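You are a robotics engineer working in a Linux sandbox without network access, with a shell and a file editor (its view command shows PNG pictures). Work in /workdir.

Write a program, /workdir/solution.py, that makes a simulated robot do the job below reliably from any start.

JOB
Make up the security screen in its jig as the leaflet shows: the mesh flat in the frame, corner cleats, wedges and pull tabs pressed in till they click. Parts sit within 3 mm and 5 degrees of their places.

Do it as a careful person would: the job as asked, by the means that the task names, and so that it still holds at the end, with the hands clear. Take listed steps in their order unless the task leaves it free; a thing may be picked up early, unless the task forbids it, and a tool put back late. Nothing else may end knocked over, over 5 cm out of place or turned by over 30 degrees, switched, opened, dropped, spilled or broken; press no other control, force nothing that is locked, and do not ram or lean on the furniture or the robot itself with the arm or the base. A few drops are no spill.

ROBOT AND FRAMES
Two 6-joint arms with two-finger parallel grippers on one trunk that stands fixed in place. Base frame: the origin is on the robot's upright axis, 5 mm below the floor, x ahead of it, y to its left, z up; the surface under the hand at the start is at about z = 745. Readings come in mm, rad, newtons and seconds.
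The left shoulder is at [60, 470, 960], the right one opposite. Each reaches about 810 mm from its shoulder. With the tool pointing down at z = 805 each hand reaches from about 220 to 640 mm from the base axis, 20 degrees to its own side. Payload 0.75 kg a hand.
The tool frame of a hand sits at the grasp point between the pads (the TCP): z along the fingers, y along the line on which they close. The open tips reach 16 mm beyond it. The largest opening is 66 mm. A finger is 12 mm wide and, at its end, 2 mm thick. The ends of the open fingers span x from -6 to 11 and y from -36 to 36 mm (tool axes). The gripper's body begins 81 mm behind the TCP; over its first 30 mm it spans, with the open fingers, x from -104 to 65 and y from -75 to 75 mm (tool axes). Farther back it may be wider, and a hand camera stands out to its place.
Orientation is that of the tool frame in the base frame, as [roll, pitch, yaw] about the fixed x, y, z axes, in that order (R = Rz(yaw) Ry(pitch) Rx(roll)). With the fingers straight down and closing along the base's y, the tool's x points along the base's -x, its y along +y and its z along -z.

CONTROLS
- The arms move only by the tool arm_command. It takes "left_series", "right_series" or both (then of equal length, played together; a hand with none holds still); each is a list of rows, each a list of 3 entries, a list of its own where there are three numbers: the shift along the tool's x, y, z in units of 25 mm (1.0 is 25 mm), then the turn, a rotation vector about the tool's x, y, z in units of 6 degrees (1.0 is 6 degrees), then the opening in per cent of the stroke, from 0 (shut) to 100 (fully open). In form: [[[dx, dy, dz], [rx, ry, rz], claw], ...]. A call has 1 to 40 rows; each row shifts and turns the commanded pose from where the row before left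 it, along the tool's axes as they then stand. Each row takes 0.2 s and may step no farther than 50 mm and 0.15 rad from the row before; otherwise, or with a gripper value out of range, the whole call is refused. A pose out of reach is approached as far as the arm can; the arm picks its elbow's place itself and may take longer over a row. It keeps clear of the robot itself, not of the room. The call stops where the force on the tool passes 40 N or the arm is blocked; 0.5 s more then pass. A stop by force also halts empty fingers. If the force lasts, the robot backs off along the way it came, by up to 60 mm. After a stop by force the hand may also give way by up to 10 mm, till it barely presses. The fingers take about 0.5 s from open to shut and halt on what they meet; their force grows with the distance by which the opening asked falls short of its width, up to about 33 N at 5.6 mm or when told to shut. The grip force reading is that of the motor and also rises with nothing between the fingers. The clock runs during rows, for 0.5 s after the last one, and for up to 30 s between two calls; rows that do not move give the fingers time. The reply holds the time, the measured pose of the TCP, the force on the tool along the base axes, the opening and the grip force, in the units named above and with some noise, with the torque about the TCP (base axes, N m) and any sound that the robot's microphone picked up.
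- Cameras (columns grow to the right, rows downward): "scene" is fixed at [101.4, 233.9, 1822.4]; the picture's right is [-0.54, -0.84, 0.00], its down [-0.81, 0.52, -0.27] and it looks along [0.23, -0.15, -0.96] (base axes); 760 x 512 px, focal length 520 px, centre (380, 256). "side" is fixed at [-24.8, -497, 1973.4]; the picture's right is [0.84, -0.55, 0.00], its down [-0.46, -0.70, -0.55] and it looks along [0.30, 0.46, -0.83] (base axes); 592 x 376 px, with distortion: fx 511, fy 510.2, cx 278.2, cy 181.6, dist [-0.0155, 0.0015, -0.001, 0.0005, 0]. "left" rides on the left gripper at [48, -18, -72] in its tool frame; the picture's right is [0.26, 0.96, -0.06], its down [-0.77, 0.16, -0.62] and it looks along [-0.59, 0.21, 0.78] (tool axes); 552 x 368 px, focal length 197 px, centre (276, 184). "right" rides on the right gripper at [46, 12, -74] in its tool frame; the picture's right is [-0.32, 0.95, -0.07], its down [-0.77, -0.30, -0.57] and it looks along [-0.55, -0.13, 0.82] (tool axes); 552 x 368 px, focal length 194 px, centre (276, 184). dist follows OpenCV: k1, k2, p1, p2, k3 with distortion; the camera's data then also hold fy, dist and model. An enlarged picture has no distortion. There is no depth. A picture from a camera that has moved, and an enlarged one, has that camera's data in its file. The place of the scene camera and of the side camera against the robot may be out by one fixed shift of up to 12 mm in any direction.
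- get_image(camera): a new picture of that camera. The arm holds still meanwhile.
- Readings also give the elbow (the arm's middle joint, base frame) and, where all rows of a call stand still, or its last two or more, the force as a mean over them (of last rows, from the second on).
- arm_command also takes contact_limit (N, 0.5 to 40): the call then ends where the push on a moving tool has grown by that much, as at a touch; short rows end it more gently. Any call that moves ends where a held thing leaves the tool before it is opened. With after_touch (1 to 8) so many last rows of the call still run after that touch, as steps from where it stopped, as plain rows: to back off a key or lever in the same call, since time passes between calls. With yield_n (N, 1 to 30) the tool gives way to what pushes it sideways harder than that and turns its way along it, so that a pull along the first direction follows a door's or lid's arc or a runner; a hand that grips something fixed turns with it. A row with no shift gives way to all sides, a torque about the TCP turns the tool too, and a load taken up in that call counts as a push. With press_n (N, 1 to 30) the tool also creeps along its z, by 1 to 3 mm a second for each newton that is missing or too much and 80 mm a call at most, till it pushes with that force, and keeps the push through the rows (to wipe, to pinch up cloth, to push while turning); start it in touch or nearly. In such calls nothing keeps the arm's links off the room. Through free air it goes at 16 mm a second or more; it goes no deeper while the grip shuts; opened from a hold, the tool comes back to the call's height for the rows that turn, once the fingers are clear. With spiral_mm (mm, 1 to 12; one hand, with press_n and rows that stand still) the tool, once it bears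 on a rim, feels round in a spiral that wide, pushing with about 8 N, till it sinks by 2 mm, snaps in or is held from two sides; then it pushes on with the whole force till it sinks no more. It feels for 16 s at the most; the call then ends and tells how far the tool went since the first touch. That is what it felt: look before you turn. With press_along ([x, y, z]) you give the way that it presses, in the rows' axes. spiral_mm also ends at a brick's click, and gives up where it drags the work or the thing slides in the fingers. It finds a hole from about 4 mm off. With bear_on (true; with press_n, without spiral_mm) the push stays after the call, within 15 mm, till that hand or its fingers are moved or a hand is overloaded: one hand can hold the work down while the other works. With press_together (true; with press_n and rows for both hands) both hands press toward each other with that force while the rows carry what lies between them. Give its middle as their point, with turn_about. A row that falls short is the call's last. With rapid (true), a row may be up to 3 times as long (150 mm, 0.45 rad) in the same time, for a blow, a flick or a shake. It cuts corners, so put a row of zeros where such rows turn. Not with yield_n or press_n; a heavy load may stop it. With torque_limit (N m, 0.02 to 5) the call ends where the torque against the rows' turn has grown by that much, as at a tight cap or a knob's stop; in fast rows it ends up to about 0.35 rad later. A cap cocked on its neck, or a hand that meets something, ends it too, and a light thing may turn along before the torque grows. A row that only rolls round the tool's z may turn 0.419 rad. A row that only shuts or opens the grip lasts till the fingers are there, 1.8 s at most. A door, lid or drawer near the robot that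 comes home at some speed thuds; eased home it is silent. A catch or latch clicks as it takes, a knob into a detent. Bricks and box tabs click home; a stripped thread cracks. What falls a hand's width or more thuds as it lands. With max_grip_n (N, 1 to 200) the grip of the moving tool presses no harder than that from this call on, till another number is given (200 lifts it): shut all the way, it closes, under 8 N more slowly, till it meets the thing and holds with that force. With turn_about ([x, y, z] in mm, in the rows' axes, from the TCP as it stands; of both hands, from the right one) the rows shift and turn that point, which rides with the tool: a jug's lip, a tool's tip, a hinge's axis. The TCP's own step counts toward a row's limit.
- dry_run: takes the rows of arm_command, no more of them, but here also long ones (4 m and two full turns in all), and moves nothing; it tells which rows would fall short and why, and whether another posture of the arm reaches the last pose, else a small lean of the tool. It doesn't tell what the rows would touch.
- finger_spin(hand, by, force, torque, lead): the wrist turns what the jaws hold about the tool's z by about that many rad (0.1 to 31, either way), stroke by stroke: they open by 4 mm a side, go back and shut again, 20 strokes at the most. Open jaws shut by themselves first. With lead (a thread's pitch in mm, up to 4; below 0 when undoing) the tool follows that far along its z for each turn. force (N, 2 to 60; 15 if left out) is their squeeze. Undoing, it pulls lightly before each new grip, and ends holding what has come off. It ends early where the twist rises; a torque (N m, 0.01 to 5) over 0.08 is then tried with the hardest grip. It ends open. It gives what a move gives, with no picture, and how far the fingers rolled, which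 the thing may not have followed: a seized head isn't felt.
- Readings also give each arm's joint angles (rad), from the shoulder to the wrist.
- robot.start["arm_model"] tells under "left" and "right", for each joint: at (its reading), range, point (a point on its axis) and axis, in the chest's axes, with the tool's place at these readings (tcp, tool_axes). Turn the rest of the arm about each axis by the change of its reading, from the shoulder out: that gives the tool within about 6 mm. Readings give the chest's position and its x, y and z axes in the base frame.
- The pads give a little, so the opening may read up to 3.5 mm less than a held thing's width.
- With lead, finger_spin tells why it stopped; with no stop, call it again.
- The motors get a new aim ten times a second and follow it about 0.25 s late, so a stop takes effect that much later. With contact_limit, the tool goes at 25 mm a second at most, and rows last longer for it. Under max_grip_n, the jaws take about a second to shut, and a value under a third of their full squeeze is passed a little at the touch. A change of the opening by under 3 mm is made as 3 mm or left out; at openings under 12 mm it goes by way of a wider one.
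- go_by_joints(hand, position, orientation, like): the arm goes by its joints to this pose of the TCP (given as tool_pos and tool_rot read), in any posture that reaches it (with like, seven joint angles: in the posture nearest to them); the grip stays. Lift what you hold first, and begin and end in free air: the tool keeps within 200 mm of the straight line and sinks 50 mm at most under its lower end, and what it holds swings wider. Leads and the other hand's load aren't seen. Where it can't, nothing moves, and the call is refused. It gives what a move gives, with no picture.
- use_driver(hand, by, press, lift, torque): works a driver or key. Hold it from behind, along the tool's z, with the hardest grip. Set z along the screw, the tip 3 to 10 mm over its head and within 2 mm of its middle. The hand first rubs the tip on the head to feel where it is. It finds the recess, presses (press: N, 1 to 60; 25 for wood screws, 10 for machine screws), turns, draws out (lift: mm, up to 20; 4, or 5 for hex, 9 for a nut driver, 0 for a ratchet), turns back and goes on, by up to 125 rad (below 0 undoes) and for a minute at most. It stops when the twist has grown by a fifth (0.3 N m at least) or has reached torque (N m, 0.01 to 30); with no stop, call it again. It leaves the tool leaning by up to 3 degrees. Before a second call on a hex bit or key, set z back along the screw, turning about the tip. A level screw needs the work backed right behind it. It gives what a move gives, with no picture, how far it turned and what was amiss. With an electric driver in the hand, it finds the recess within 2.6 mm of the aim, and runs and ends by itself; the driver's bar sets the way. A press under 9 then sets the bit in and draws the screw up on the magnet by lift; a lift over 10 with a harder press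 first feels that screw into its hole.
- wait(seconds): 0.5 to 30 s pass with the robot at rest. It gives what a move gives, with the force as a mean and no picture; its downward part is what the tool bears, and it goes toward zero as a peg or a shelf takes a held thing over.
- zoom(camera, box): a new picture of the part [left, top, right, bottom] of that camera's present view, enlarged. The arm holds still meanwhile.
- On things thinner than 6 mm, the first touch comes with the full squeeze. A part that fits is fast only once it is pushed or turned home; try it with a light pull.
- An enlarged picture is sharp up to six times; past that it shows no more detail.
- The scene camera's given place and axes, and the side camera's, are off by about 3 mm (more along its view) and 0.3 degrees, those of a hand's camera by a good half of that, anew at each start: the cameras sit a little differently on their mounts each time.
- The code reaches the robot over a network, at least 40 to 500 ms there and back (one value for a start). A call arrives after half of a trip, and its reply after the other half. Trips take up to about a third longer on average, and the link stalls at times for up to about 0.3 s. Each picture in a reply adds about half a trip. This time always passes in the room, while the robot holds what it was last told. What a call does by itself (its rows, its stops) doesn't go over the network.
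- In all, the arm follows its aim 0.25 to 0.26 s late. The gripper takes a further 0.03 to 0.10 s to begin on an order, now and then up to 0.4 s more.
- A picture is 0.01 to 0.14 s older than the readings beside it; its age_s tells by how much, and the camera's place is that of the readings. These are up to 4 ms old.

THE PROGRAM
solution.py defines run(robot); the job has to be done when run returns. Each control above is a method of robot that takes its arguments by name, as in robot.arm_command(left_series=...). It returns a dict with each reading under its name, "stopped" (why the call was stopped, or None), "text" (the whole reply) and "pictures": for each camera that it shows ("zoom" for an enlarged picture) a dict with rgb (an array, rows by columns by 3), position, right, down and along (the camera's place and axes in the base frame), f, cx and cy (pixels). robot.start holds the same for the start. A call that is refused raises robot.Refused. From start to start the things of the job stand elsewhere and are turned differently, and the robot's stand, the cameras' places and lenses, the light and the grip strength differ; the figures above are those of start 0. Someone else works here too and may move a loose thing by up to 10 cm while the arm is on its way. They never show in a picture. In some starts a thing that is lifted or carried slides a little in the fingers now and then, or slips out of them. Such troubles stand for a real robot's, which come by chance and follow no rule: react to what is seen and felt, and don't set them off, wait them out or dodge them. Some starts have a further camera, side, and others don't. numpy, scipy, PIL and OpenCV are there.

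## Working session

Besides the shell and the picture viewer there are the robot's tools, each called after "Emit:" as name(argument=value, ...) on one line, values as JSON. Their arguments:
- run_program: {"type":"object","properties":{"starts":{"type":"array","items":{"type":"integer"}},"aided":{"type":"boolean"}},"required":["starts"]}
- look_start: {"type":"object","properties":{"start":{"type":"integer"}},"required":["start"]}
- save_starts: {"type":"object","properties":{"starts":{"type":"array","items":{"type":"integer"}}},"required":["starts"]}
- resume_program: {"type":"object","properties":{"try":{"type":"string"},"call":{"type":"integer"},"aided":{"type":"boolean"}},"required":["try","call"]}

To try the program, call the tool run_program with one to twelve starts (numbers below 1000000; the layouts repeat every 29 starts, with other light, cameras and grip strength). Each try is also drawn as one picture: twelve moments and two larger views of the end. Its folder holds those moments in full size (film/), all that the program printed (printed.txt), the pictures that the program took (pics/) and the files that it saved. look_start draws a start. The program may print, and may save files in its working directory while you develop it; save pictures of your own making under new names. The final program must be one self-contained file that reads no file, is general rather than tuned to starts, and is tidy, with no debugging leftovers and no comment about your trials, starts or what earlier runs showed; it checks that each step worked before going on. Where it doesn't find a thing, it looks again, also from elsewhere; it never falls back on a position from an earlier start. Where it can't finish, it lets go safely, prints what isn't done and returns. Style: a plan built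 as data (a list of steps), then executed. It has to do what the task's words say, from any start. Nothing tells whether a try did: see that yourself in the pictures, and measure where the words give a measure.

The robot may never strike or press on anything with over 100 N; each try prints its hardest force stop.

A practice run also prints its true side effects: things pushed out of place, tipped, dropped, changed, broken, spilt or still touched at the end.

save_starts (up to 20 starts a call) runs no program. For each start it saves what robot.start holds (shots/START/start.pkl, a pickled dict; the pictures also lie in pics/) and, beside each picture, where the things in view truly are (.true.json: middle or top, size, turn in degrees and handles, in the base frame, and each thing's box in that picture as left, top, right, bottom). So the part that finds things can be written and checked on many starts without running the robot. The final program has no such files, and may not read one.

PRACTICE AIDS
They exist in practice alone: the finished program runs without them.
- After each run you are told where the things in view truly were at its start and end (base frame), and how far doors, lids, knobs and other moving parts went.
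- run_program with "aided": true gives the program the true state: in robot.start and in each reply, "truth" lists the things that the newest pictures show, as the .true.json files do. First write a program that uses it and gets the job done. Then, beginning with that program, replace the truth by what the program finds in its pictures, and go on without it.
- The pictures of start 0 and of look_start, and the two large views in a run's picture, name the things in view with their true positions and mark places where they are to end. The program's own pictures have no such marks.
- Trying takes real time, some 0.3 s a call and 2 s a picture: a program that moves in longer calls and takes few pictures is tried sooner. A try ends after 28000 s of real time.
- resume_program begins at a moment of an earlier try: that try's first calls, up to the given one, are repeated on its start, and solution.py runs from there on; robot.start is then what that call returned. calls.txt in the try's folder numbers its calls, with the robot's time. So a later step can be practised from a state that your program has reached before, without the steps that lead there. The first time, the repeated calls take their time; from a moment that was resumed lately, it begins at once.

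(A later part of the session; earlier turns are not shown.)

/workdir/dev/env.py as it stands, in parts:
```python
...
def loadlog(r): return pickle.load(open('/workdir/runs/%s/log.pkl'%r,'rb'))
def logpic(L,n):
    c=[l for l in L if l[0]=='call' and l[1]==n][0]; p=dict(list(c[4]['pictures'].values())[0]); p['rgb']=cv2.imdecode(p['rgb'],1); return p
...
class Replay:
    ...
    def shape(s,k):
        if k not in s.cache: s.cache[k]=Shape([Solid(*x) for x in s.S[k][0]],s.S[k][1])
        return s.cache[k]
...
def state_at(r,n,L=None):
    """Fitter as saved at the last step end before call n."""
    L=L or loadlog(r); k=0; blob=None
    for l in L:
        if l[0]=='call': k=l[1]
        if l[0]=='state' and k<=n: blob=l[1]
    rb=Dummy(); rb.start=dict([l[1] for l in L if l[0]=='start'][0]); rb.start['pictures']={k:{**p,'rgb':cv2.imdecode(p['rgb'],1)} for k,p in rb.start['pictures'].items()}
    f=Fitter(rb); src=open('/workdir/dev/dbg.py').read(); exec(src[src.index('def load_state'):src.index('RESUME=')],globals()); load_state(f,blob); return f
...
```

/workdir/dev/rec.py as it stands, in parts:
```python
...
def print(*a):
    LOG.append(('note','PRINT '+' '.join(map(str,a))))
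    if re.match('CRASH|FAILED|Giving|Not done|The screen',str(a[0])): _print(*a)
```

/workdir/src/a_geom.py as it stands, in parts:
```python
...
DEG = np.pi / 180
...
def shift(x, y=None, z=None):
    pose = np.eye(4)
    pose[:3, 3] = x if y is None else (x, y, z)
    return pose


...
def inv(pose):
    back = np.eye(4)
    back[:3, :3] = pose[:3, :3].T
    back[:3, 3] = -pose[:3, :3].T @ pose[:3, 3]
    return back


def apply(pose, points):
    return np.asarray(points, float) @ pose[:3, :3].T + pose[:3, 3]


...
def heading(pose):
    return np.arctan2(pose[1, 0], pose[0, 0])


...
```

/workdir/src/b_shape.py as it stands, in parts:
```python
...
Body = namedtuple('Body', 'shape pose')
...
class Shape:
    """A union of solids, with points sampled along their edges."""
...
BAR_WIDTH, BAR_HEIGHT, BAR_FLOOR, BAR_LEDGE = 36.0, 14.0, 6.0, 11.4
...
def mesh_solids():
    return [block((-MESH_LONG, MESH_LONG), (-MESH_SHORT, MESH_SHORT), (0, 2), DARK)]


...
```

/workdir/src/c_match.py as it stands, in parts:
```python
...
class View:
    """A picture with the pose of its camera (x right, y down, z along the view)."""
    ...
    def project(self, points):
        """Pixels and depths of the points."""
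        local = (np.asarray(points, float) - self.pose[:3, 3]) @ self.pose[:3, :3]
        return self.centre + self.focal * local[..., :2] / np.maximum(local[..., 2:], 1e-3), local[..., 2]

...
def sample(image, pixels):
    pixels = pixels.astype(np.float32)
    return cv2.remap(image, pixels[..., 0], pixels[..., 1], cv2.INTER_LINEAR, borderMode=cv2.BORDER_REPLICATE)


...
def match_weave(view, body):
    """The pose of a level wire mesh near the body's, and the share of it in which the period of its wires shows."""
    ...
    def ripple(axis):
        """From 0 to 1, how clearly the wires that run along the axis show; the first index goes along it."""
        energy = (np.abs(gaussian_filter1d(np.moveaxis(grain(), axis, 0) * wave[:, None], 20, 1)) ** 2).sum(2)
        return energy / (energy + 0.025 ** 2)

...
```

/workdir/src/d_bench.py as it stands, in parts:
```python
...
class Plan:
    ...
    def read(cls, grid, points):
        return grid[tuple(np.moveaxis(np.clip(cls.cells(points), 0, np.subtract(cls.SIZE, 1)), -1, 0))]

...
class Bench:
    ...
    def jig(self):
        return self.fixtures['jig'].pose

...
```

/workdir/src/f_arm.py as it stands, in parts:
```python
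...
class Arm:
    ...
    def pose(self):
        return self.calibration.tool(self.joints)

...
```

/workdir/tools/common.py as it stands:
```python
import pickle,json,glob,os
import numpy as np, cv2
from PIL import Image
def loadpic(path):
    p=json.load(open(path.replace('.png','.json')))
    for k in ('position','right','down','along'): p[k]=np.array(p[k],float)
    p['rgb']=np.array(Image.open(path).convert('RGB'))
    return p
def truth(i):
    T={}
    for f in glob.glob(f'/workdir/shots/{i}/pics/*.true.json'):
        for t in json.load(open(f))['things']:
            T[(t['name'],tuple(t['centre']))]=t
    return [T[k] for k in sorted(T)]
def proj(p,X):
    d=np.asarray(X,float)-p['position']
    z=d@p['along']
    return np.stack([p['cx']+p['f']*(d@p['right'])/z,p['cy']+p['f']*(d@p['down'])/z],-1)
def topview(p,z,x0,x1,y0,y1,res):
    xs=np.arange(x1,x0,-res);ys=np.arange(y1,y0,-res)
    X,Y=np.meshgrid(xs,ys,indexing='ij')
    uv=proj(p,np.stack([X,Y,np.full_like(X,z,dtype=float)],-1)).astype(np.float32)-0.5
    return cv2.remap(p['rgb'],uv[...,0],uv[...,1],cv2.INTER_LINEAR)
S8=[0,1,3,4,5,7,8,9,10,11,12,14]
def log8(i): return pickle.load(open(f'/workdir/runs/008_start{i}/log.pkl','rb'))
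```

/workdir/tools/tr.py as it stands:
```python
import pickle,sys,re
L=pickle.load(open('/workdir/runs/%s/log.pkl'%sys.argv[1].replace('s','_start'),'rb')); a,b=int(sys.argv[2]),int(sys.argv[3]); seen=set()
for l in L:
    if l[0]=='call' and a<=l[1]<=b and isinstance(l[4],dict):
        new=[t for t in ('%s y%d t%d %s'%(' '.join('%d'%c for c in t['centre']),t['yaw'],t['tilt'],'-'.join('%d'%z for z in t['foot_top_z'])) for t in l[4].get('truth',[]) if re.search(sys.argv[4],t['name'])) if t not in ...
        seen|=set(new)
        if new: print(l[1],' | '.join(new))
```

View /tmp/a.png

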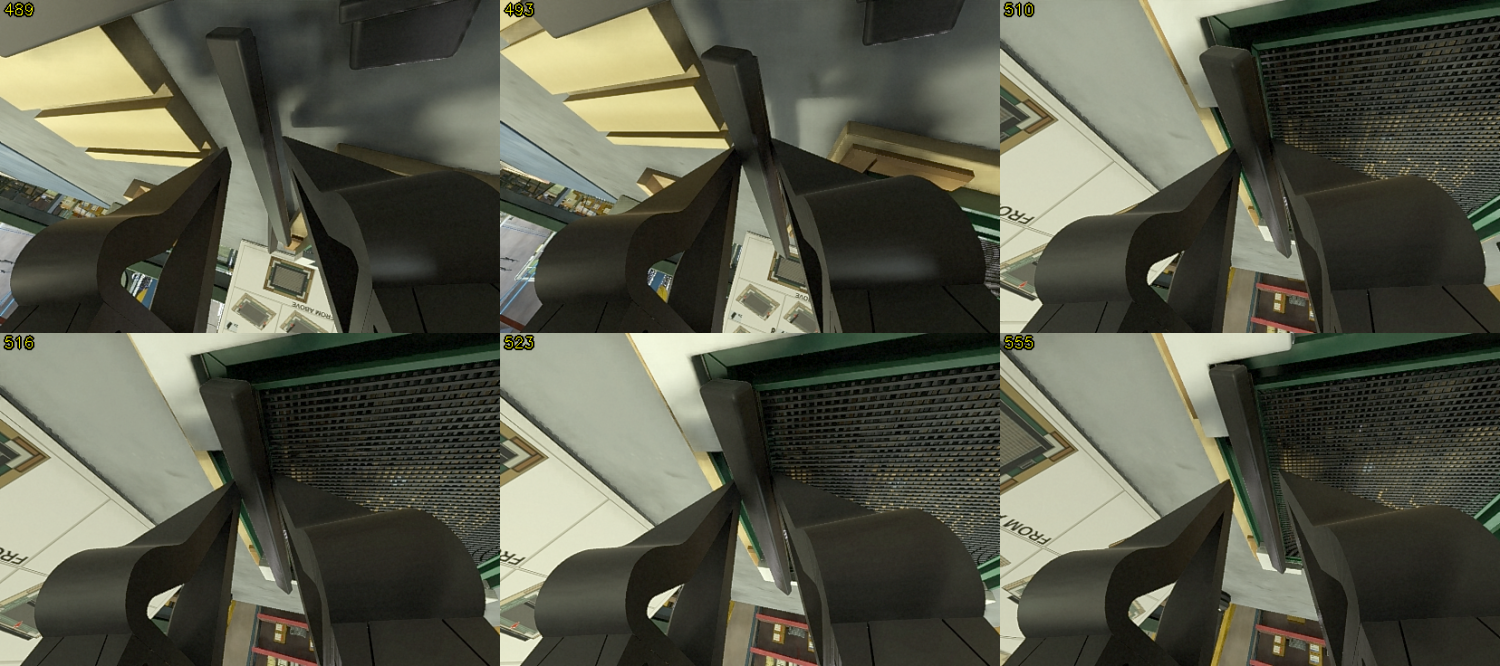

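```bash
cd /workdir && cat > tools/drops.py <<'E'
import pickle,sys,glob,re,numpy as np
for r in sorted(glob.glob('/workdir/runs/0*_start*/log.pkl')):
    if int(r.split('/')[3][:3])<int(sys.argv[1]): continue
    try: L=pickle.load(open(r,'rb'))
    except Exception as e: continue
    n=0; ev=[]
    for i,l in enumerate(L):
        if l[0]=='call': n=l[1]; last=l
        if l[0]=='note' and l[1].startswith('  !') and 'slipped' in l[1] and l[1].split()[1] in('seat','relay','spread'):
            inj=any(x[0]=='note' and 'DROP' in x[1] for x in L[i-6:i])
            kind=l[1].split(' the ')[1].split(' slipped')[0]
            side='left' if 'left_series' in last[3] else 'right'; p=np.array(last[4][side+'_tool_pos'])
            nxt=[x for x in L[i:i+40] if x[0]=='call' and x[2]=='get_image' and x[3]['camera']=='scene']
            T=[t for t in (nxt[0][4].get('truth',[]) if nxt else []) if all(w in t['name'] for w in kind.split()) and 'board' not in t['name'] and 'rest' not in t['name']]
            t=min(T,key=lambda t:np.linalg.norm((np.array(t['centre'])-p)[:2])) if T else None
            floor=min(t['foot_top_z'][0] for t in [x for x in L if x[0]=='start'][0][1].get('truth',[]) if 'jig' in t['name']) if T else 0
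            print(r.split('/')[3].replace('_start','s'),n,'inj ' if inj else 'REAL',kind,'from h%d'%(p[2]-755),t and ('tilt %d z+%d'%(t['tilt'],t['centre'][2]-floor)))
E
python3 tools/drops.py 12
```

```text
Traceback (most recent call last):
  File "/workdir/tools/drops.py", line 16, in <module>
    floor=min(t['foot_top_z'][0] for t in [x for x in L if x[0]=='start'][0][1].get('truth',[]) if 'jig' in t['name']) if T else 0
          ~~~^^^^^^^^^^^^^^^^^^^^^^^^^^^^^^^^^^^^^^^^^^^^^^^^^^^^^^^^^^^^^^^^^^^^^^^^^^^^^^^^^^^^^^^^^^^^^^^^^^^^^^^^^
ValueError: min() iterable argument is empty
```

```bash
cd /workdir && python3 - <<'E'
s=open('tools/drops.py').read()
s=s.replace("min(t['foot_top_z'][0] for t in [x for x in L if x[0]=='start'][0][1].get('truth',[]) if 'jig' in t['name'])","np.median([t['centre'][2] for t in [x for x in L if x[0]=='start'][0][1].get('truth',[]) if 'bar' in t['name']])")
open('tools/drops.py','w').write(s)
E
python3 tools/drops.py 12 | sort -k4,5 | awk '{printf "%s; ", $0} END {print ""}'
```

```text
022s0 176 inj  cleat from h70 tilt 180 z+13; 022s10 240 inj  cleat from h42 tilt 0 z+26; 022s12 210 inj  cleat from h64 tilt 0 z+1; 022s13 195 inj  cleat from h60 tilt 4 z+20; 022s2 207 inj  cleat from h56 tilt 0 z+1; 022s5 356 inj  cleat from h37 tilt 13 z+24; 022s8 269 inj  cleat from h48 tilt 0 z+1; 021s0 162 inj  long wedge from h103 tilt 0 z+9; 021s12 219 inj  long wedge from h123 tilt 49 z+0; 021s3 170 inj  long wedge from h66 tilt 0 z+9; 021s4 293 inj  long wedge from h127 tilt 180 z+0; 021s5 248 inj  long wedge from h72 tilt 0 z+9; 021s8 294 inj  long wedge from h59 tilt 0 z+1; 021s8 481 inj  long wedge from h61 tilt 3 z+23; 021s9 202 inj  long wedge from h61 tilt 0 z+28; 022s10 509 inj  long wedge from h76 tilt 49 z+23; 022s5 595 inj  long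 wedge from h35 tilt 0 z+26; 022s7 558 inj  long wedge from h129 tilt 0 z+0; 021s9 766 inj  short wedge from h45 tilt 90 z+27; 022s0 1144 inj  short wedge from h78 tilt 168 z+38; 022s12 781 inj  short wedge from h62 tilt 90 z+1; 022s2 723 inj  short wedge from h34 tilt 8 z+28; 022s6 951 inj  short wedge from h84 tilt 90 z+1; 022s8 804 inj  short wedge from h75 tilt 49 z+-1; 022s6 1209 inj  tab from h118 tilt 103 z+-1; 022s7 810 inj  tab from h82 tilt 103 z+-1; 022s2 324 REAL cleat from h36 tilt 0 z+1; 018s11 103 REAL long bar from h54 tilt 0 z+0; 018s11 129 REAL long bar from h38 tilt 0 z+0; 018s7 55 REAL long bar from h98 tilt 0 z+0; 019s1 75 REAL long bar from h55 tilt 0 z+11; 022s2 59 REAL long bar from h22 tilt 11 z+17; 022s12 473 REAL long wedge from h110 tilt 22 z+7; 018s11 283 REAL short bar from h29 tilt 0 z+0; 018s5 341 REAL short bar from h57 tilt 16 z+16; 019s6 201 REAL short bar from h115 tilt 0 z+0; 022s5 180 REAL short bar from h111 tilt 0 z+0; 022s7 240 REAL short bar from h55 tilt 0 z+0; 019s5 854 REAL short wedge from h79 tilt 0 z+19; 022s2 826 REAL short wedge from h23 tilt 49 z+0; 
```

```bash
cd /workdir && for s in 0 2 4 5 6 7 8 10 12; do echo -n "s$s: "; python3 tools/show.py 022_start$s 0 1400 n | grep watch_sheet | head -12 | sed 's/.*watch_sheet//; s/  */ /g' | awk '{printf "%s;", $0} END {print ""}' | cut -c1-520; done; python3 tools/tr.py 022s4 397 600 'mesh sheet' | tail -12; cat src/c_match.py | sed -n '/^def match_weave/,/^def [a-z]*(/p' | head -50
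```

```text
s0:  [-0.8 -2. 1.3 -0. 0. -0.4] [2.7 1.3]; [ 0.6 -0.6 1.3 -0. 0. -0.1] [0.8 1.3]; [-1.2 0.9 1.3 -0. 0. -0. ] [1.3 1.3];
s2:  [-0.1 -8.2 1.3 -0. -0. 4.6] [16.2 1.3]; [-0.5 0.1 1.3 -0. -0. 0.5] [1.1 1.3]; [ 0.8 0.5 1.3 -0. -0. 0.3] [1.2 1.3];
s4:  [ 0.7 1.1 1.3 -0. 0. -1.6] [3.6 1.3]; [-0.7 2.1 1.3 -0. 0. -0.2] [2.5 1.3]; [ 0. -0.6 1.3 -0. 0. -0.1] [0.7 1.3]; [-0.1 2.7 1.3 -0. 0. -0.1] [2.8 1.3]; [-1.1 1.8 1.3 -0. -0. -0.2] [2.1 1.3]; [-0.5 1.8 1.3 -0. 0. -0.2] [2.1 1.3]; [-0.4 1.8 1.3 -0. 0. -0.2] [2.1 1.3]; [-0.2 1.7 1.3 -0. 0. -0.2] [2. 1.3]; [ 1.1 1.8 1.3 -0. 0. -0.1] [2. 1.3]; [ 0.1 1.8 1.3 -0. 0. -0.1] [2. 1.3]; [-0.1 1.7 1.3 -0. 0. -0.2] [2. 1.3]; [ 3.2 1.8 1.3 -0. 0. -0.1] [3.4 1.3];
s5:  [ 8.1 0.7 1.3 -0. 0. -0.3] [8.5 1.3]; [-0.8 0.6 1.3 -0. 0. -0.1] [0.8 1.3]; [ 0.7 -0.9 1.3 -0. 0. -0. ] [1. 1.3];
s6:  [ 0.9 -0.9 1.4 0. -0. -2. ] [4.3 1.4]; [ 0.7 1.1 1.4 0. -0. -1.8] [4.4 1.4]; [ 0.1 -0. 1.4 0. -0. -0.3] [0.7 1.4]; [-0.4 0.2 1.4 0. -0. -0.1] [0.5 1.4];
s7:  [ 3. -4.5 1.4 0. 0. -1.5] [7.2 1.4]; [-0.3 -0.6 1.4 0. 0. -0. ] [0.7 1.4]; [-0.9 1. 1.4 -0. 0. 0.1] [1.2 1.4];
s8:  [-0.4 0.3 1.4 0. 0. -0.6] [1.3 1.4]; [-0.9 -0.5 1.4 0. 0. -0.1] [1. 1.4];
s10:  [ 0.4 -1.4 1.3 -0. -0. -0.2] [1.7 1.3]; [-0. -0.4 1.3 -0. -0. -0.1] [0.5 1.3]; [ 1.1 -0.2 1.3 -0. 0. -0. ] [1.1 1.3];
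s12:  [-8.6 1.1 1.3 0. 0. -0.9] [9.7 1.3]; [-0.7 -0.7 1.3 0. -0. -0.1] [0.9 1.3]; [ 1.3 -0.1 1.3 -0. 0. 0. ] [1.3 1.3];
431 510 14 764 y-93 t1 760-767
432 510 13 763 y-93 t1 760-767
433 509 15 763 y-92 t1 760-765
434 509 16 763 y-92 t1 760-765
435 508 17 761 y-91 t0 760-762
448 507 16 761 y-91 t0 760-762
458 508 15 761 y-91 t0 760-762
461 509 15 761 y-91 t0 760-762
468 508 16 761 y-91 t0 760-762
476 509 16 761 y-91 t0 760-762
480 507 17 761 y-91 t0 760-762
539 507 15 761 y-91 t0 760-762
def match_weave(view, body):
    """The pose of a level wire mesh near the body's, and the share of it in which the period of its wires shows."""
    (shape, pose), fine, size = body, 6, 2560
    pitch, marks = WIRE_PITCH * shape.high[0] / MESH_LONG, np.arange(-65, 65, 1 / fine)
    grid, wave = np.dstack(np.meshgrid(pitch * marks, pitch * marks, 1.0, indexing='ij')), np.exp(2j * np.pi * marks)

    def grain():
        tones = np.log(sample(view.rgb, view.project(apply(pose, grid))[0]) + 20)
        return tones - cv2.GaussianBlur(tones, (0, 0), 4)

    def ripple(axis):
        """From 0 to 1, how clearly the wires that run along the axis show; the first index goes along it."""
        energy = (np.abs(gaussian_filter1d(np.moveaxis(grain(), axis, 0) * wave[:, None], 20, 1)) ** 2).sum(2)
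        return energy / (energy + 0.025 ** 2)

    power = np.float32(np.fft.fftshift((np.abs(np.fft.fft2(grain(), (size, size), (0, 1))) ** 2).sum(2)))
    yaws = np.linspace(-45, 135, 9000, endpoint=False) * DEG
    rings = size / fine * np.linspace(0.97, 1.02, 25)[:, None, None] * np.c_[np.sin(yaws), np.cos(yaws)]
    ring = sample(power, size / 2 + rings).max(0).reshape(2, -1).sum(0)
    pose = pose @ turn(yaws[gaussian_filter1d(ring, 8).argmax()] * Z)
    # The middle of the mesh is at a crossing of two wires.
    pose = pose @ shift(*(np.angle(-ripple(axis).sum(1) @ wave) * pitch / (2 * np.pi) for axis in (0, 1)), 0)
    window = [2 * round(fine * half / pitch) + 1 for half in shape.high[1::-1]]
    shares = cv2.blur((ripple(0) + ripple(1).T) / 2, window)[::fine, ::fine]
    crossing = marks[::fine][list(np.unravel_index(shares.argmax(), shares.shape))]
    return pose @ shift(*(pitch * crossing), 0), shares.max()


def doubt_of(shifts, turns, axes=np.eye(3)):
    """The covariance of a twist from its deviations, in mm and degrees, along the given axes."""
    frame = np.kron(np.eye(2), axes[:3, :3])
    return frame @ np.diag(np.r_[np.ones(3) * shifts, np.ones(3) * turns * DEG] ** 2) @ frame.T
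```

```bash
cd /workdir && sed -n '1,290p' src/c_match.py
```

```text
# ---------------------------------------------------------------- matching models to pictures

Edges = namedtuple('Edges', 'points normals contrast weight blur')
Match = namedtuple('Match', 'motion information score share count')


class View:
    """A picture with the pose of its camera (x right, y down, z along the view)."""

    def __init__(self, picture, pose=None):
        self.rgb = np.asarray(picture['rgb'], np.float32)
        self.focal = picture['f']
        self.centre = np.array([picture['cx'], picture['cy']]) - 0.5
        self.size = np.array(self.rgb.shape[1::-1])
        self.told = shift(np.array(picture['position'], float))
        u, _, v = np.linalg.svd(np.array([picture[axis] for axis in ('right', 'down', 'along')], float).T)
        self.told[:3, :3] = u @ v
        self.pose = self.told if pose is None else pose
        self.smooth = cv2.GaussianBlur(self.rgb, (0, 0), 0.6)

    def project(self, points):
        """Pixels and depths of the points."""
        local = (np.asarray(points, float) - self.pose[:3, 3]) @ self.pose[:3, :3]
        return self.centre + self.focal * local[..., :2] / np.maximum(local[..., 2:], 1e-3), local[..., 2]

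    def rays(self, pixels):
        """Directions through the pixels, each of unit depth."""
        flat = (np.asarray(pixels, float) - self.centre) / self.focal
        return flat @ self.pose[:3, :2].T + self.pose[:3, 2]

    def shows(self, pixels, margin=4):
        return ((pixels > margin) & (pixels < self.size - 1 - margin)).all(-1)

    def woven(self, point):
        """A copy in which wire mesh near the point shows as a plain dark sheet, and its shadow doesn't."""
        patch = np.ones([int(0.575 * WIRE_PITCH * self.focal / max(self.project(point)[1], 40)) * 2 + 3] * 2)
        tone = np.log(self.smooth.mean(2) + 20)
        weave = (cv2.morphologyEx(tone, cv2.MORPH_CLOSE, patch) - cv2.morphologyEx(tone, cv2.MORPH_OPEN, patch)) ** 2
        mesh = weave / (weave + (0.04 + 2 * np.sqrt(np.percentile(weave, 25))) ** 2)
        view = copy.copy(self)
        view.smooth = np.float32(np.dstack([130 - 80 * mesh] * 3))
        return view


def sample(image, pixels):
    pixels = pixels.astype(np.float32)
    return cv2.remap(image, pixels[..., 0], pixels[..., 1], cv2.INTER_LINEAR, borderMode=cv2.BORDER_REPLICATE)


def first_hits(view, pixels, bodies, floor):
    """Depth, point, normal and colour of what the models show at the pixels; the table is the backdrop."""
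    eye, rays = view.pose[:3, 3], view.rays(pixels)
    depth = (floor - eye[2]) / np.minimum(rays[:, 2], -1e-3)
    normals, colours = np.tile(Z, (len(rays), 1)), np.tile(np.array(GREY, float), (len(rays), 1))
    nearest = np.full(len(rays), np.inf)
    for shape, pose in bodies:
        hit, length, normal, colour = shape.cast(apply(inv(pose), eye), rays @ pose[:3, :3])
        nearer = length < nearest[hit]
        hit = hit[nearer]
        nearest[hit], normals[hit], colours[hit] = length[nearer], normal[nearer] @ pose[:3, :3].T, colour[nearer]
    return nearest, eye + rays * np.where(np.isfinite(nearest), nearest, depth)[:, None], normals, colours


def heights_under(points, bodies, floor):
    """The height of the topmost of the bodies at the place of each point."""
    eye = np.r_[np.mean(points, 0)[:2], 1e5]
    heights = np.full(len(points), float(floor))
    rays = np.c_[points[:, :2], heights] - eye
    for shape, pose in bodies:
        hit, length = shape.cast(apply(inv(pose), eye), rays @ pose[:3, :3])[:2]
        heights[hit] = np.maximum(heights[hit], eye[2] + length * rays[hit, 2])
    return heights


def drawings(view, pixels, bodies, floor):
    """The log colours of the models, lit from above.  Dark parts mirror that light more or less where they are level."""
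    _, spots, normals, colours = first_hits(view, pixels, bodies, floor)
    light = np.maximum(normals[:, 2], 0) * (heights_under(spots, bodies, floor) < spots[:, 2] + 1)
    dark, rounded = colours.max(1) < 100, (colours == DARK).all(1)
    shiny = dark & (light > 0.97)
    for shape, pose in bodies:
        shiny[rounded] &= np.abs(shape.distance(apply(inv(pose), spots[rounded] - 1.5 * Z)) + 0.5) > 0.51
    colours *= (0.4 + np.where(dark, 0.3, 0.6) * light ** 2)[:, None]
    return np.log([colours + sheen * shiny[:, None] + 20 for sheen in (5, 30, 60, 90)])


def likeness(view, body, others, floor, cast):
    """How much of the difference between the picture and a drawing of the others goes when the body is drawn in.

    cast is the log colour in which the camera sees the grey table.
    """
    def features(tones):
        tones = (tones - tones.mean((1, 2), keepdims=True)) @ (np.eye(3) - 0.17)
        return tones.reshape(len(tones), -1)

    def misfit(bodies):
        drawn = features(drawings(view, pixels, bodies, floor))
        return np.min([cdist(gain * drawn, seen, 'sqeuclidean') / (seen ** 2).sum(1) for gain in (0.55, 0.75, 1.0)])

    corners, depth = view.project(apply(body.pose, body.shape.corners))
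    millimetre = view.focal / max(depth.mean(), 40)
    rim = np.clip(corners[:, None] + 5 * millimetre * np.array(QUARTERS), -1e4, 1e4)
    area = cv2.fillConvexPoly(np.zeros(view.rgb.shape[:2], np.uint8), cv2.convexHull(np.int32(rim).reshape(-1, 2)), 1)
    pixels = np.random.default_rng(0).permutation(np.argwhere(area)[:, ::-1])[:2000]
    if len(pixels) < 100:
        return 0.0
    shifts = 0.4 * millimetre * (np.argwhere(np.ones((13, 13))) - 6)
    seen = features(sample(np.log(view.smooth + 20), pixels + shifts[:, None]) - cast)
    return 1 - misfit([body, *others]) / misfit(others)


def visible_edges(view, bodies, others, most=700):
    """Points on those edges of the bodies that should show in the view, with the contrast to expect."""
    eye, found = view.pose[:3, 3], []
    for shape, pose in bodies:
        points, tangents = apply(pose, shape.points), shape.tangents @ pose[:3, :3].T
        pixels, depth = view.project(points)
        run = view.project(points + Shape.SPACING * tangents)[0] - pixels
        rank = shape.rank / np.maximum(np.linalg.norm(run, axis=1), 1e-6)
        use = view.shows(pixels) & (depth > 20) & (rank < 0.3)
        found.append((points[use], tangents[use], pixels[use], depth[use], unit(run[use]), rank[use],
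                      shape.first[use] @ pose[:3, :3].T, shape.second[use] @ pose[:3, :3].T, shape.rounding[use]))
    found = [np.concatenate(column) for column in zip(*found)]
    facing = np.array([((eye - found[0]) * normals).sum(1) > 0 for normals in found[6:8]])
    use = np.flatnonzero(facing.any(0))
    use = use[np.argsort(found[5][use])[:3 * most]]
    points, tangents, pixels, depth, run, _, first, second, rounding = (column[use] for column in found)
    outline = ~facing.all(0)[use]
    across = run[:, ::-1] * (-1, 1)

    beside = np.vstack([pixels - 1.1 * across, pixels + 1.1 * across])
    hits = first_hits(view, beside, [*bodies, *others], points[:, 2].min(initial=eye[2]) - 1)
    depths, spots, normals, colours = (np.array(np.split(column, 2)) for column in hits)
    own = np.abs(((points - spots) * normals).sum(2)) < 0.1
    tones = np.log(colours * (0.65 + 0.35 * normals[..., 2:]) + 20)
    step = np.log((colours[1] + 20) / (colours[0] + 20))
    lighter = step.mean(1, keepdims=True)
    by_hue = (np.abs(lighter) < 0.2) & (np.ptp(step, axis=1, keepdims=True) > 0.35)
    contrast = np.where(by_hue, 1.5 * (step - lighter), tones[1] - tones[0])
    strength = np.linalg.norm(contrast, axis=1)
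    seen = (own | (depths > depth)).all(0) & ((strength > 0.02) | ~own.all(0) | (normals[0] != normals[1]).any(1))

    skin = unit(np.cross(points - eye, tangents))
    skin = np.where(outline[:, None], skin * np.sign((skin * (first + second)).sum(1))[:, None], unit(first + second))
    points = points + rounding[:, None] * (skin - first - second)
    blur = np.hypot(1, np.where(outline, 0.1, 0.6) * rounding * view.focal / depth)
    sure = (strength > 0.45) & (colours[0] != colours[1]).any(1)
    use = np.flatnonzero(seen)[:most]
    return Edges(points[use], across[use], (unit(contrast) * sure[:, None])[use],
                 np.where(sure, 1.0, np.clip(strength, 0.25, 0.6))[use], blur[use])


def edge_rates(view, edges, pivot):
    """How far each edge point moves across its edge, in pixels, for each component of a twist."""
    pixels, depth = view.project(edges.points)
    slope = np.c_[edges.normals * view.focal, -(edges.normals * (pixels - view.centre)).sum(1)] / depth[:, None]
    slope = slope @ view.pose[:3, :3].T
    return np.c_[slope, np.cross(edges.points - pivot, slope)]


def edge_evidence(steps, contrast, half):
    """How much the steps of log colour look like the expected edges, from 0 to 1."""
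    size = np.where(contrast.any(-1), np.maximum((steps * contrast).sum(-1), 0) / 2, np.linalg.norm(steps, axis=-1))
    return size ** 2 / (size ** 2 + half ** 2)


def edge_peaks(view, edges, reach, count):
    """The likeliest picture edges across each model edge: their offsets in pixels and their evidence."""
    offsets = np.arange(-reach - 2, reach + 2.01, 0.5)
    lines = view.project(edges.points)[0][:, None] + offsets[:, None] * edges.normals[:, None]
    along = edges.normals[:, None, ::-1] * (-1, 1)
    profile = sum(sample(view.smooth, lines + k * along) for k in (-2.4, -1.2, 0, 1.2, 2.4)) / 5
    slope = np.linalg.norm(profile[:, 4:-2] - profile[:, 2:-4], axis=2)
    before, here, after = slope[:, :-2], slope[:, 1:-1], slope[:, 2:]
    tones = np.log(profile + 20)
    evidence = edge_evidence(tones[:, 7:-1] - tones[:, 1:-7], edges.contrast[:, None], 0.12)
    evidence *= (here >= before) & (here > after)
    places = offsets[4:-4] + np.clip(0.25 * (before - after) / np.minimum(before - 2 * here + after, -1e-6), -1, 1)
    best = np.argsort(-evidence, axis=1)[:, :count]
    return np.take_along_axis(places, best, 1), np.take_along_axis(evidence, best, 1)


def draws(covariance, count):
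    """Twists spread by the covariance; the first is zero."""
    values, axes = np.linalg.eigh(covariance)
    noise = np.random.default_rng(count).standard_normal((count, 6))
    noise[0] = 0
    return noise * np.sqrt(np.maximum(values, 0)) @ axes.T


def distinct(twists, scores, rates, spacing, count):
    """The best twists that move the edges differently from each other."""
    metric, kept = rates.T @ rates / len(rates), []
    twists = twists[np.argsort(-scores)]
    while len(twists) and len(kept) < count:
        kept.append(twists[0])
        gaps = twists - twists[0]
        twists = twists[((gaps @ metric) * gaps).sum(1) > spacing ** 2]
    return kept


def rough_twists(view, edges, pivot, doubt, count):
    """Searches widely, on a blurred picture, for twists that lay the model's edges near edges."""
    rates = edge_rates(view, edges, pivot)
    edges = Edges(*(column[:220] for column in edges))
    tones = np.log(view.smooth + 20)
    stiffness = np.linalg.inv(doubt)

    def scores(twists, blur):
        image = cv2.GaussianBlur(tones, (0, 0), blur)
        turns = Rotation.from_rotvec(twists[:, 3:]).as_matrix()
        pixels = view.project((edges.points - pivot) @ turns.transpose(0, 2, 1) + (pivot + twists[:, None, :3]))[0]
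        steps = sample(image, pixels + 1.5 * blur * edges.normals) - sample(image, pixels - 1.5 * blur * edges.normals)
        fit = edge_evidence(steps, edges.contrast.astype(np.float32), 0.25) @ edges.weight / edges.weight.sum()
        return fit - 0.004 * ((twists @ stiffness) * twists).sum(1)

    twists = 1.2 * draws(doubt, 2500)
    for blur, keep in ((4.0, 24), (2.5, 16)):
        best = distinct(twists, scores(twists, blur), rates, 1.5 * blur, keep)
        local = np.linalg.inv(stiffness + rates.T @ rates / len(rates) / (0.6 * blur) ** 2)
        twists = (np.array(best)[:, None] + draws(local, 60)).reshape(-1, 6)
    return distinct(twists, scores(twists, 2.0), rates, 6.0, count)


def settle(rates, peaks, edges, stiffness, pull, twists, windows):
    """Moves each twist to where the model's edges lie on peaks; gives the best, its fit and information."""
    places, evidence = (column.astype(np.float32) for column in peaks)
    products = (rates[:, :, None] * rates[:, None]).reshape(-1, 36)
    for window in windows:
        width = (window * edges.blur).astype(np.float32)
        moved = (twists @ rates.T).astype(np.float32)
        bond = evidence / (1 + ((places - moved[..., None]) / width[:, None]) ** 2) ** 2
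        choice = bond.argmax(2)
        aims = places[np.arange(len(places)), choice]
        bond = np.take_along_axis(bond, choice[..., None], 2)[..., 0] * edges.weight
        weights = bond / width ** 2
        information = (weights @ products).reshape(-1, 6, 6)
        twists = np.linalg.solve(information + stiffness, ((weights * aims) @ rates + stiffness @ pull)[..., None])[..., 0]
    best = np.argmax(bond.sum(1) - 0.7 * (((twists - pull) @ stiffness) * (twists - pull)).sum(1))
    return twists[best], bond[best].sum(), information[best]


def match(sights, bodies, pivot, doubt):
    """The rigid motion of the bodies that fits the pictures best.

    sights are pairs of a view and the other bodies in it; doubt is the covariance of a twist about the pivot.
    """
    stiffness = np.linalg.inv(doubt)
    nothing = Match(np.eye(4), np.zeros((6, 6)), -np.inf, 0.0, 0.0)

    def refined(motion, reach, starts, windows):
        moved = [Body(shape, motion @ pose) for shape, pose in bodies]
        about = apply(motion, pivot)
        traced = [(view, visible_edges(view, moved, others)) for view, others in sights]
        traced = [(view, edges) for view, edges in traced if len(edges.points) > 5]
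        if not traced:
            return nothing
        rates = np.vstack([edge_rates(view, edges, about) for view, edges in traced])
        peaks = [np.vstack(column) for column in zip(*(edge_peaks(*pair, reach, 2 + reach // 4) for pair in traced))]
        edges = Edges(*(np.concatenate(column) for column in zip(*(edges for _, edges in traced))))
        local = np.linalg.inv(stiffness + rates.T @ rates / len(rates) / (reach / 5) ** 2)
        pull = -twist_between(np.eye(4), motion, pivot)
        twist, fit, information = settle(rates, peaks, edges, stiffness, pull, draws(local, starts), windows)
        total = edges.weight.sum()
        score = fit - 0.3 * total - 0.7 * (twist - pull) @ stiffness @ (twist - pull)
        return Match(twisted(motion, twist, about), information, score, fit / total, fit)

    view, others = sights[0]
    edges = visible_edges(view, bodies, others)
    if len(edges.points) <= 5:
        return nothing
    rates = edge_rates(view, edges, pivot)
    spread = np.sqrt(((rates @ doubt) * rates).sum(1).mean())
    twists = rough_twists(view, edges, pivot, doubt, 3) if spread > 4 else [np.zeros(6)]
    trials = [refined(twisted(np.eye(4), twist, pivot), 12, 40, (4, 3, 2.5, 2, 1.5, 1.5)) for twist in twists]
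    trials = [refined(trial.motion, 6, 8, (2.5, 2, 1.5, 1.5)) for trial in sorted(trials, key=lambda t: -t.score)[:2]]
    return refined(max(trials, key=lambda trial: trial.score).motion, 4, 1, (1.5, 1.3, 1.3, 1.3))


def best_guess(sights, shape, pivot, guesses):
    """Matches each guess of (pose, doubt, head start); gives the pose that fits best and the share of its edges."""
    trials = [(match(sights, [Body(shape, pose)], pivot, doubt), pose, start) for pose, doubt, start in guesses]
    found, pose, _ = max(trials, key=lambda trial: trial[0].score + trial[2])
    return found.motion @ pose, found.share


def match_weave(view, body):
    """The pose of a level wire mesh near the body's, and the share of it in which the period of its wires shows."""
    (shape, pose), fine, size = body, 6, 2560
    pitch, marks = WIRE_PITCH * shape.high[0] / MESH_LONG, np.arange(-65, 65, 1 / fine)
```

```bash
cd /workdir && cat > /tmp/t.py <<'E'
exec(open('/workdir/dev/env.py').read())
L=loadlog('022_start4'); f=state_at('022_start4',400,L); b=f.bench
N=[l[1] for l in L if l[0]=='call' and l[2]=='zoom' and 'mesh_on_frame' in l[5]]
print(N[:12])
ims=[]
for n in (N[3],N[5]):
    v=View(logpic(L,n)); shape=b.kinds['mesh'].shape; pose=b.jig@shift((BAR_LEDGE+BAR_HEIGHT)/2*b.scale*Z)
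    p,sh=match_weave(v,Body(shape,pose)); print(n,sh,(inv(pose)@p)[:3,3])
    xs=np.arange(-100,-30,.2); ys=np.arange(75,-75,-.2)
    g=np.dstack(np.meshgrid(xs,ys,1.0)); im=sample(v.rgb,v.project(apply(p,g))[0]); im=np.ascontiguousarray((255*(im/255)**.55).astype('u1'))
    for y in (shape.high[1],-shape.high[1]): cv2.line(im,(300,int((75-y)*5)),(350,int((75-y)*5)),(255,0,0),1)
    ims.append(im)
Image.fromarray(np.hstack(ims)).save('/tmp/a.png')
E
python3 /tmp/t.py
```

```text
[425, 439, 453, 470, 484, 498, 512, 529, 560, 572, 587, 605]
470 0.7924819504736188 [-0.21  2.62 -0.  ]
498 0.7934751300253016 [-0.59  1.48  0.  ]
```

View /tmp/a.png

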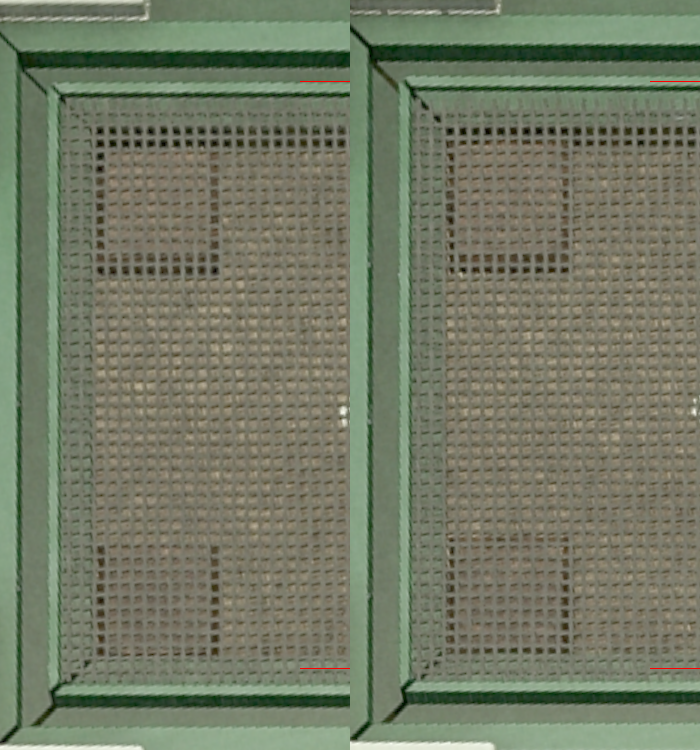

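```bash
cd /workdir && cat > dev/t_weave.py <<'E'
exec(open('/workdir/dev/env.py').read())
import os
if not os.path.exists('/tmp/weave.pkl'):
    C=[]
    for r in sorted(glob.glob('/workdir/runs/0*_start*/log.pkl')):
        r=r.split('/')[3]
        if int(r[:3])<17: continue
        L=loadlog(r); N=[l for l in L if l[0]=='call' and l[2]=='zoom' and 'mesh_on_frame' in l[5] and 'watch_sheet' in l[5]][:9]
        if not N: continue
        try: b=state_at(r,N[0][1],L).bench
        except Exception as e: print(r,e); continue
        for l in N:
            T=l[4].get('truth',[]); m=[t for t in T if 'sheet' in t['name']]; bars=[t for t in T if 'bar' in t['name']]
            if not m or len(bars)<4: continue
            d=(np.array(m[0]['centre'])-np.mean([t['centre'] for t in bars],0))@b.jig[:3,:3]
            C.append((r,l[1],list(l[4]['pictures'].values())[0],b.jig,b.scale,d))
    pickle.dump(C,open('/tmp/weave.pkl','wb'))
out={}
for r,n,p,jig,s,d in pickle.load(open('/tmp/weave.pkl','rb')):
    v=View({**p,'rgb':cv2.imdecode(p['rgb'],1)}); pose=jig@shift((BAR_LEDGE+BAR_HEIGHT)/2*s*Z)
    q,sh=match_weave(v,Body(Shape(mesh_solids(),s),pose)); e=(inv(pose)@q)[:2,3]-d[:2]
    out.setdefault(r,[]).append(('%.1f,%.1f'%tuple(e))+('!' if abs(e).max()>1.5 else ''))
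for r,v in out.items(): print(r.replace('_start','s'),' '.join(v))
E
time python3 dev/t_weave.py
```

```text
019s0 0.1,-0.5 -0.1,-5.8! 0.3,0.3 0.4,0.5
019s10 10.6,31.8! 27.9,-15.4! -22.8,-16.9! 30.8,-20.3! -25.7,-14.4! 29.9,-22.6! 29.9,-22.3! -23.6,-17.2! 30.5,-22.6!
019s12 -0.4,1.3 -0.1,0.6 0.5,0.1 -0.3,0.4
019s13 -0.7,1.3 0.4,0.6 0.5,0.2 -0.1,-0.5 0.2,-0.1
019s3 0.5,-0.3 0.4,-0.2
019s5 0.5,0.6 0.3,0.6 0.3,0.5
019s8 0.1,-0.1 -0.1,-0.2 -0.3,0.2
022s0 -0.0,0.4 0.1,-0.1 0.3,0.2
022s10 -0.4,-1.4 0.1,-0.4 0.3,-0.3
022s12 -0.4,1.2 -0.3,0.3 0.4,0.1
022s2 -0.9,1.4 -0.4,0.5 -0.0,0.0
022s4 -0.4,1.3 0.3,2.0! -0.1,0.3 -0.2,2.6! 0.0,2.2! 0.4,2.2! -0.5,2.2! -0.4,2.4! -0.1,2.4!
022s5 0.7,-0.9 -0.1,-0.1 0.1,0.3
022s6 0.0,0.8 -0.4,0.9 0.1,-0.4 0.6,-0.3
022s7 -0.1,1.3 -0.2,0.4 0.2,0.5
022s8 0.5,0.4 0.0,0.3
real	1m37.852s
user	1m32.508s
sys	0m6.120s
```

```bash
cd /workdir && cat > /tmp/t.py <<'E'
exec(open('/workdir/dev/env.py').read())
src=open('/workdir/src/c_match.py').read(); src=src[src.index('def match_weave'):src.index('def doubt_of')]
src=src.replace("    return pose @ shift(*(pitch * crossing), 0), shares.max()","    return pose,pitch,marks,ripple(0),ripple(1),ring,yaws,crossing,shares.max(),window,power")
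exec(src)
R=[]
for r,n,p,jig,s,d in pickle.load(open('/tmp/weave.pkl','rb')):
    v=View({**p,'rgb':cv2.imdecode(p['rgb'],1)}); pose=jig@shift((BAR_LEDGE+BAR_HEIGHT)/2*s*Z)
    q,pitch,marks,r0,r1,ring,yaws,cr,sh,win,power=match_weave(v,Body(Shape(mesh_solids(),s),pose))
    true=(inv(q)@pose@np.r_[d[:2],0,1])[:2]/pitch
    R.append((r,n,r0.astype('f2'),r1.astype('f2'),true,cr,sh,win,heading(inv(pose)@q)/DEG,ring))
    if abs(true-cr).max()>.6: print(r,n,true,cr,'%.2f'%sh,'yaw %.1f'%R[-1][-2])
pickle.dump(R,open('/tmp/rip.pkl','wb'))
sel=[x for x in R if abs(x[4]-x[5]).max()>.6]; sel=[sel[0],sel[2],sel[-1]]
Image.fromarray(cv2.resize(np.vstack([np.hstack([x[2] for x in sel]),np.hstack([x[3].T for x in sel])]).astype('f4')*255,None,fx=.45,fy=.45,interpolation=cv2.INTER_AREA).astype('u1')).save('/tmp/a.png')
E
python3 /tmp/t.py
```

```text
019_start0 331 [0.03 0.21] [ 0. -2.] 0.77 yaw -0.0
019_start10 506 [ 12.85 -42.45] [ 17. -30.] 0.63 yaw 0.0
019_start10 522 [ -0.95 -23.99] [ 10. -30.] 0.60 yaw -0.1
019_start10 539 [ -5.07 -14.34] [-14. -21.] 0.57 yaw -0.1
019_start10 558 [ -2.06 -14.02] [ 10. -22.] 0.58 yaw 0.0
019_start10 574 [ -3.95 -14.35] [-14. -20.] 0.57 yaw -0.1
019_start10 593 [ -0.73 -14.12] [ 11. -23.] 0.58 yaw 0.0
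019_start10 609 [ -2.73 -14.26] [  9. -23.] 0.57 yaw -0.1
019_start10 625 [ -3.77 -14.25] [-13. -21.] 0.57 yaw -0.1
019_start10 651 [ -0.96 -14.15] [ 11. -23.] 0.59 yaw -0.0
022_start4 439 [-0.12  0.2 ] [0. 1.] 0.79 yaw -0.4
022_start4 470 [ 0.09 -0.03] [0. 1.] 0.79 yaw -0.2
022_start4 484 [-0.01  0.15] [0. 1.] 0.79 yaw -0.1
022_start4 498 [-0.16  0.12] [0. 1.] 0.79 yaw -0.1
022_start4 512 [0.21 0.13] [0. 1.] 0.79 yaw -0.1
022_start4 529 [0.17 0.06] [0. 1.] 0.79 yaw -0.1
022_start4 560 [0.06 0.04] [0. 1.] 0.80 yaw -0.0
```

View /tmp/a.png

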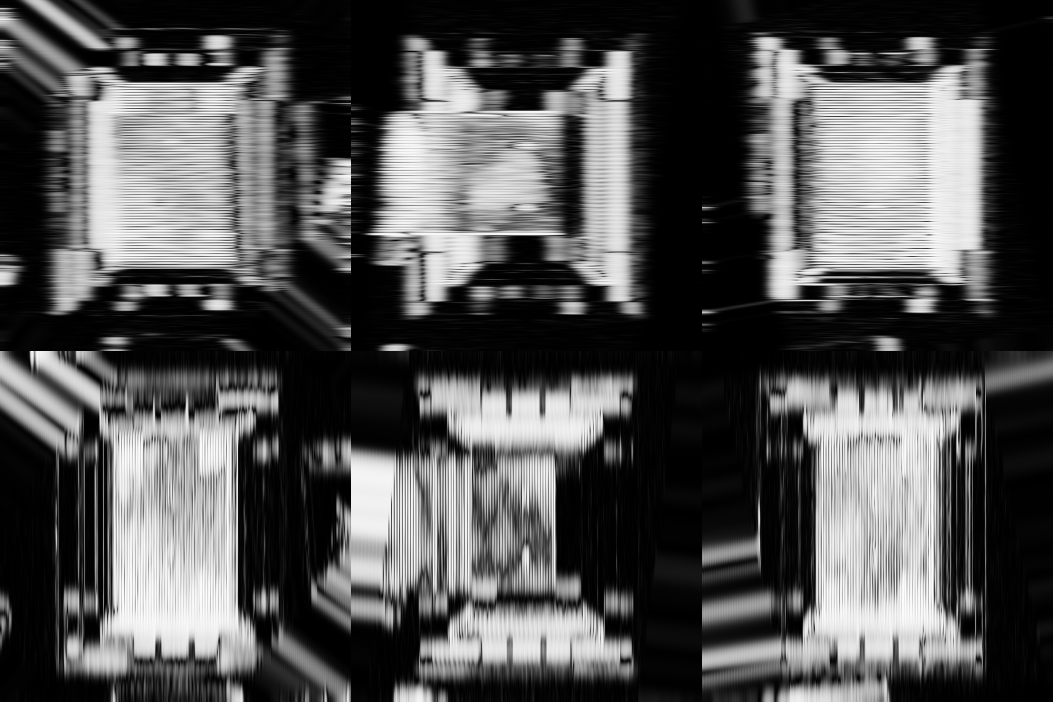

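```bash
cd /workdir && cat > /tmp/t.py <<'E'
exec(open('/workdir/dev/env.py').read())
R=pickle.load(open('/tmp/rip.pkl','rb')); out={}
for r,n,r0,r1,true,cr,sh,win,yaw,ring in R:
    r0,r1=r0.astype('f4'),r1.astype('f4').T
    best=max(((cv2.blur(np.minimum(r0,r1),w)[::6,::6],w) for w in (win,win[::-1])),key=lambda t:t[0].max())
    S,w=best; i,j=np.unravel_index(S.argmax(),S.shape)
    a=cv2.blur(r0,(w[0]*2//3,w[1]))[::6,::6][:,j]; b=cv2.blur(r1,(w[0],w[1]*2//3))[::6,::6][i]
    m=lambda v:(np.sort(v)[-1]-np.sort(v)[-2])*1000
    out.setdefault(r,[]).append('%.2f[%d,%d|%d,%d m%.0f,%.0f]'%(S.max(),*np.round(np.array([i,j])-65-true),*np.round(np.array([a.argmax(),b.argmax()])-65-true),m(a),m(b)))
for r,v in out.items(): print(r.replace('_start','s'),' '.join(v).replace('0,0|0,0 ',''))
E
python3 /tmp/t.py
```

```text
019s0 0.68[m7,8] 0.65[m7,10] 0.67[m7,15] 0.68[m8,10]
019s10 0.48[4,11|-11,-13 m0,0] 0.47[0,2|0,-31 m5,2] 0.45[0,0|0,-41 m7,1] 0.46[0,0|0,-41 m7,1] 0.46[m8,6] 0.46[0,0|0,-41 m5,2] 0.46[m8,1] 0.46[m8,6] 0.47[0,0|0,-47 m6,0]
019s12 0.57[m2,12] 0.57[m7,13] 0.60[m6,11] 0.61[m5,14]
019s13 0.73[m6,12] 0.72[m10,13] 0.72[m10,12] 0.72[m9,13] 0.71[m8,14]
019s3 0.61[m7,9] 0.60[m8,7]
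019s5 0.64[m3,16] 0.67[m8,14] 0.63[m6,14]
019s8 0.75[m8,12] 0.76[m9,14] 0.74[m9,13]
022s0 0.70[m8,8] 0.66[m7,6] 0.67[m6,12]
022s10 0.49[0,-1|0,-1 m8,5] 0.48[m9,11] 0.50[m9,18]
022s12 0.58[m6,12] 0.60[m6,16] 0.59[m8,12]
022s2 0.66[0,1|0,1 m8,16] 0.67[m7,14] 0.68[m7,14]
022s4 0.72[0,1|0,1 m2,11] 0.67[0,1|0,0 m7,1] 0.66[m1,8] 0.67[0,1|0,0 m6,4] 0.66[0,1|0,0 m7,2] 0.67[m3,5] 0.67[0,1|0,1 m7,2] 0.66[0,1|0,0 m4,0] 0.68[m3,6]
022s5 0.62[m5,15] 0.64[m6,15] 0.64[m7,14]
022s6 0.71[m4,14] 0.70[m4,12] 0.72[m6,17] 0.72[m7,17]
022s7 0.76[m10,14] 0.70[m4,12] 0.75[m1,15]
022s8 0.74[m8,11] 0.75[m9,12]
```

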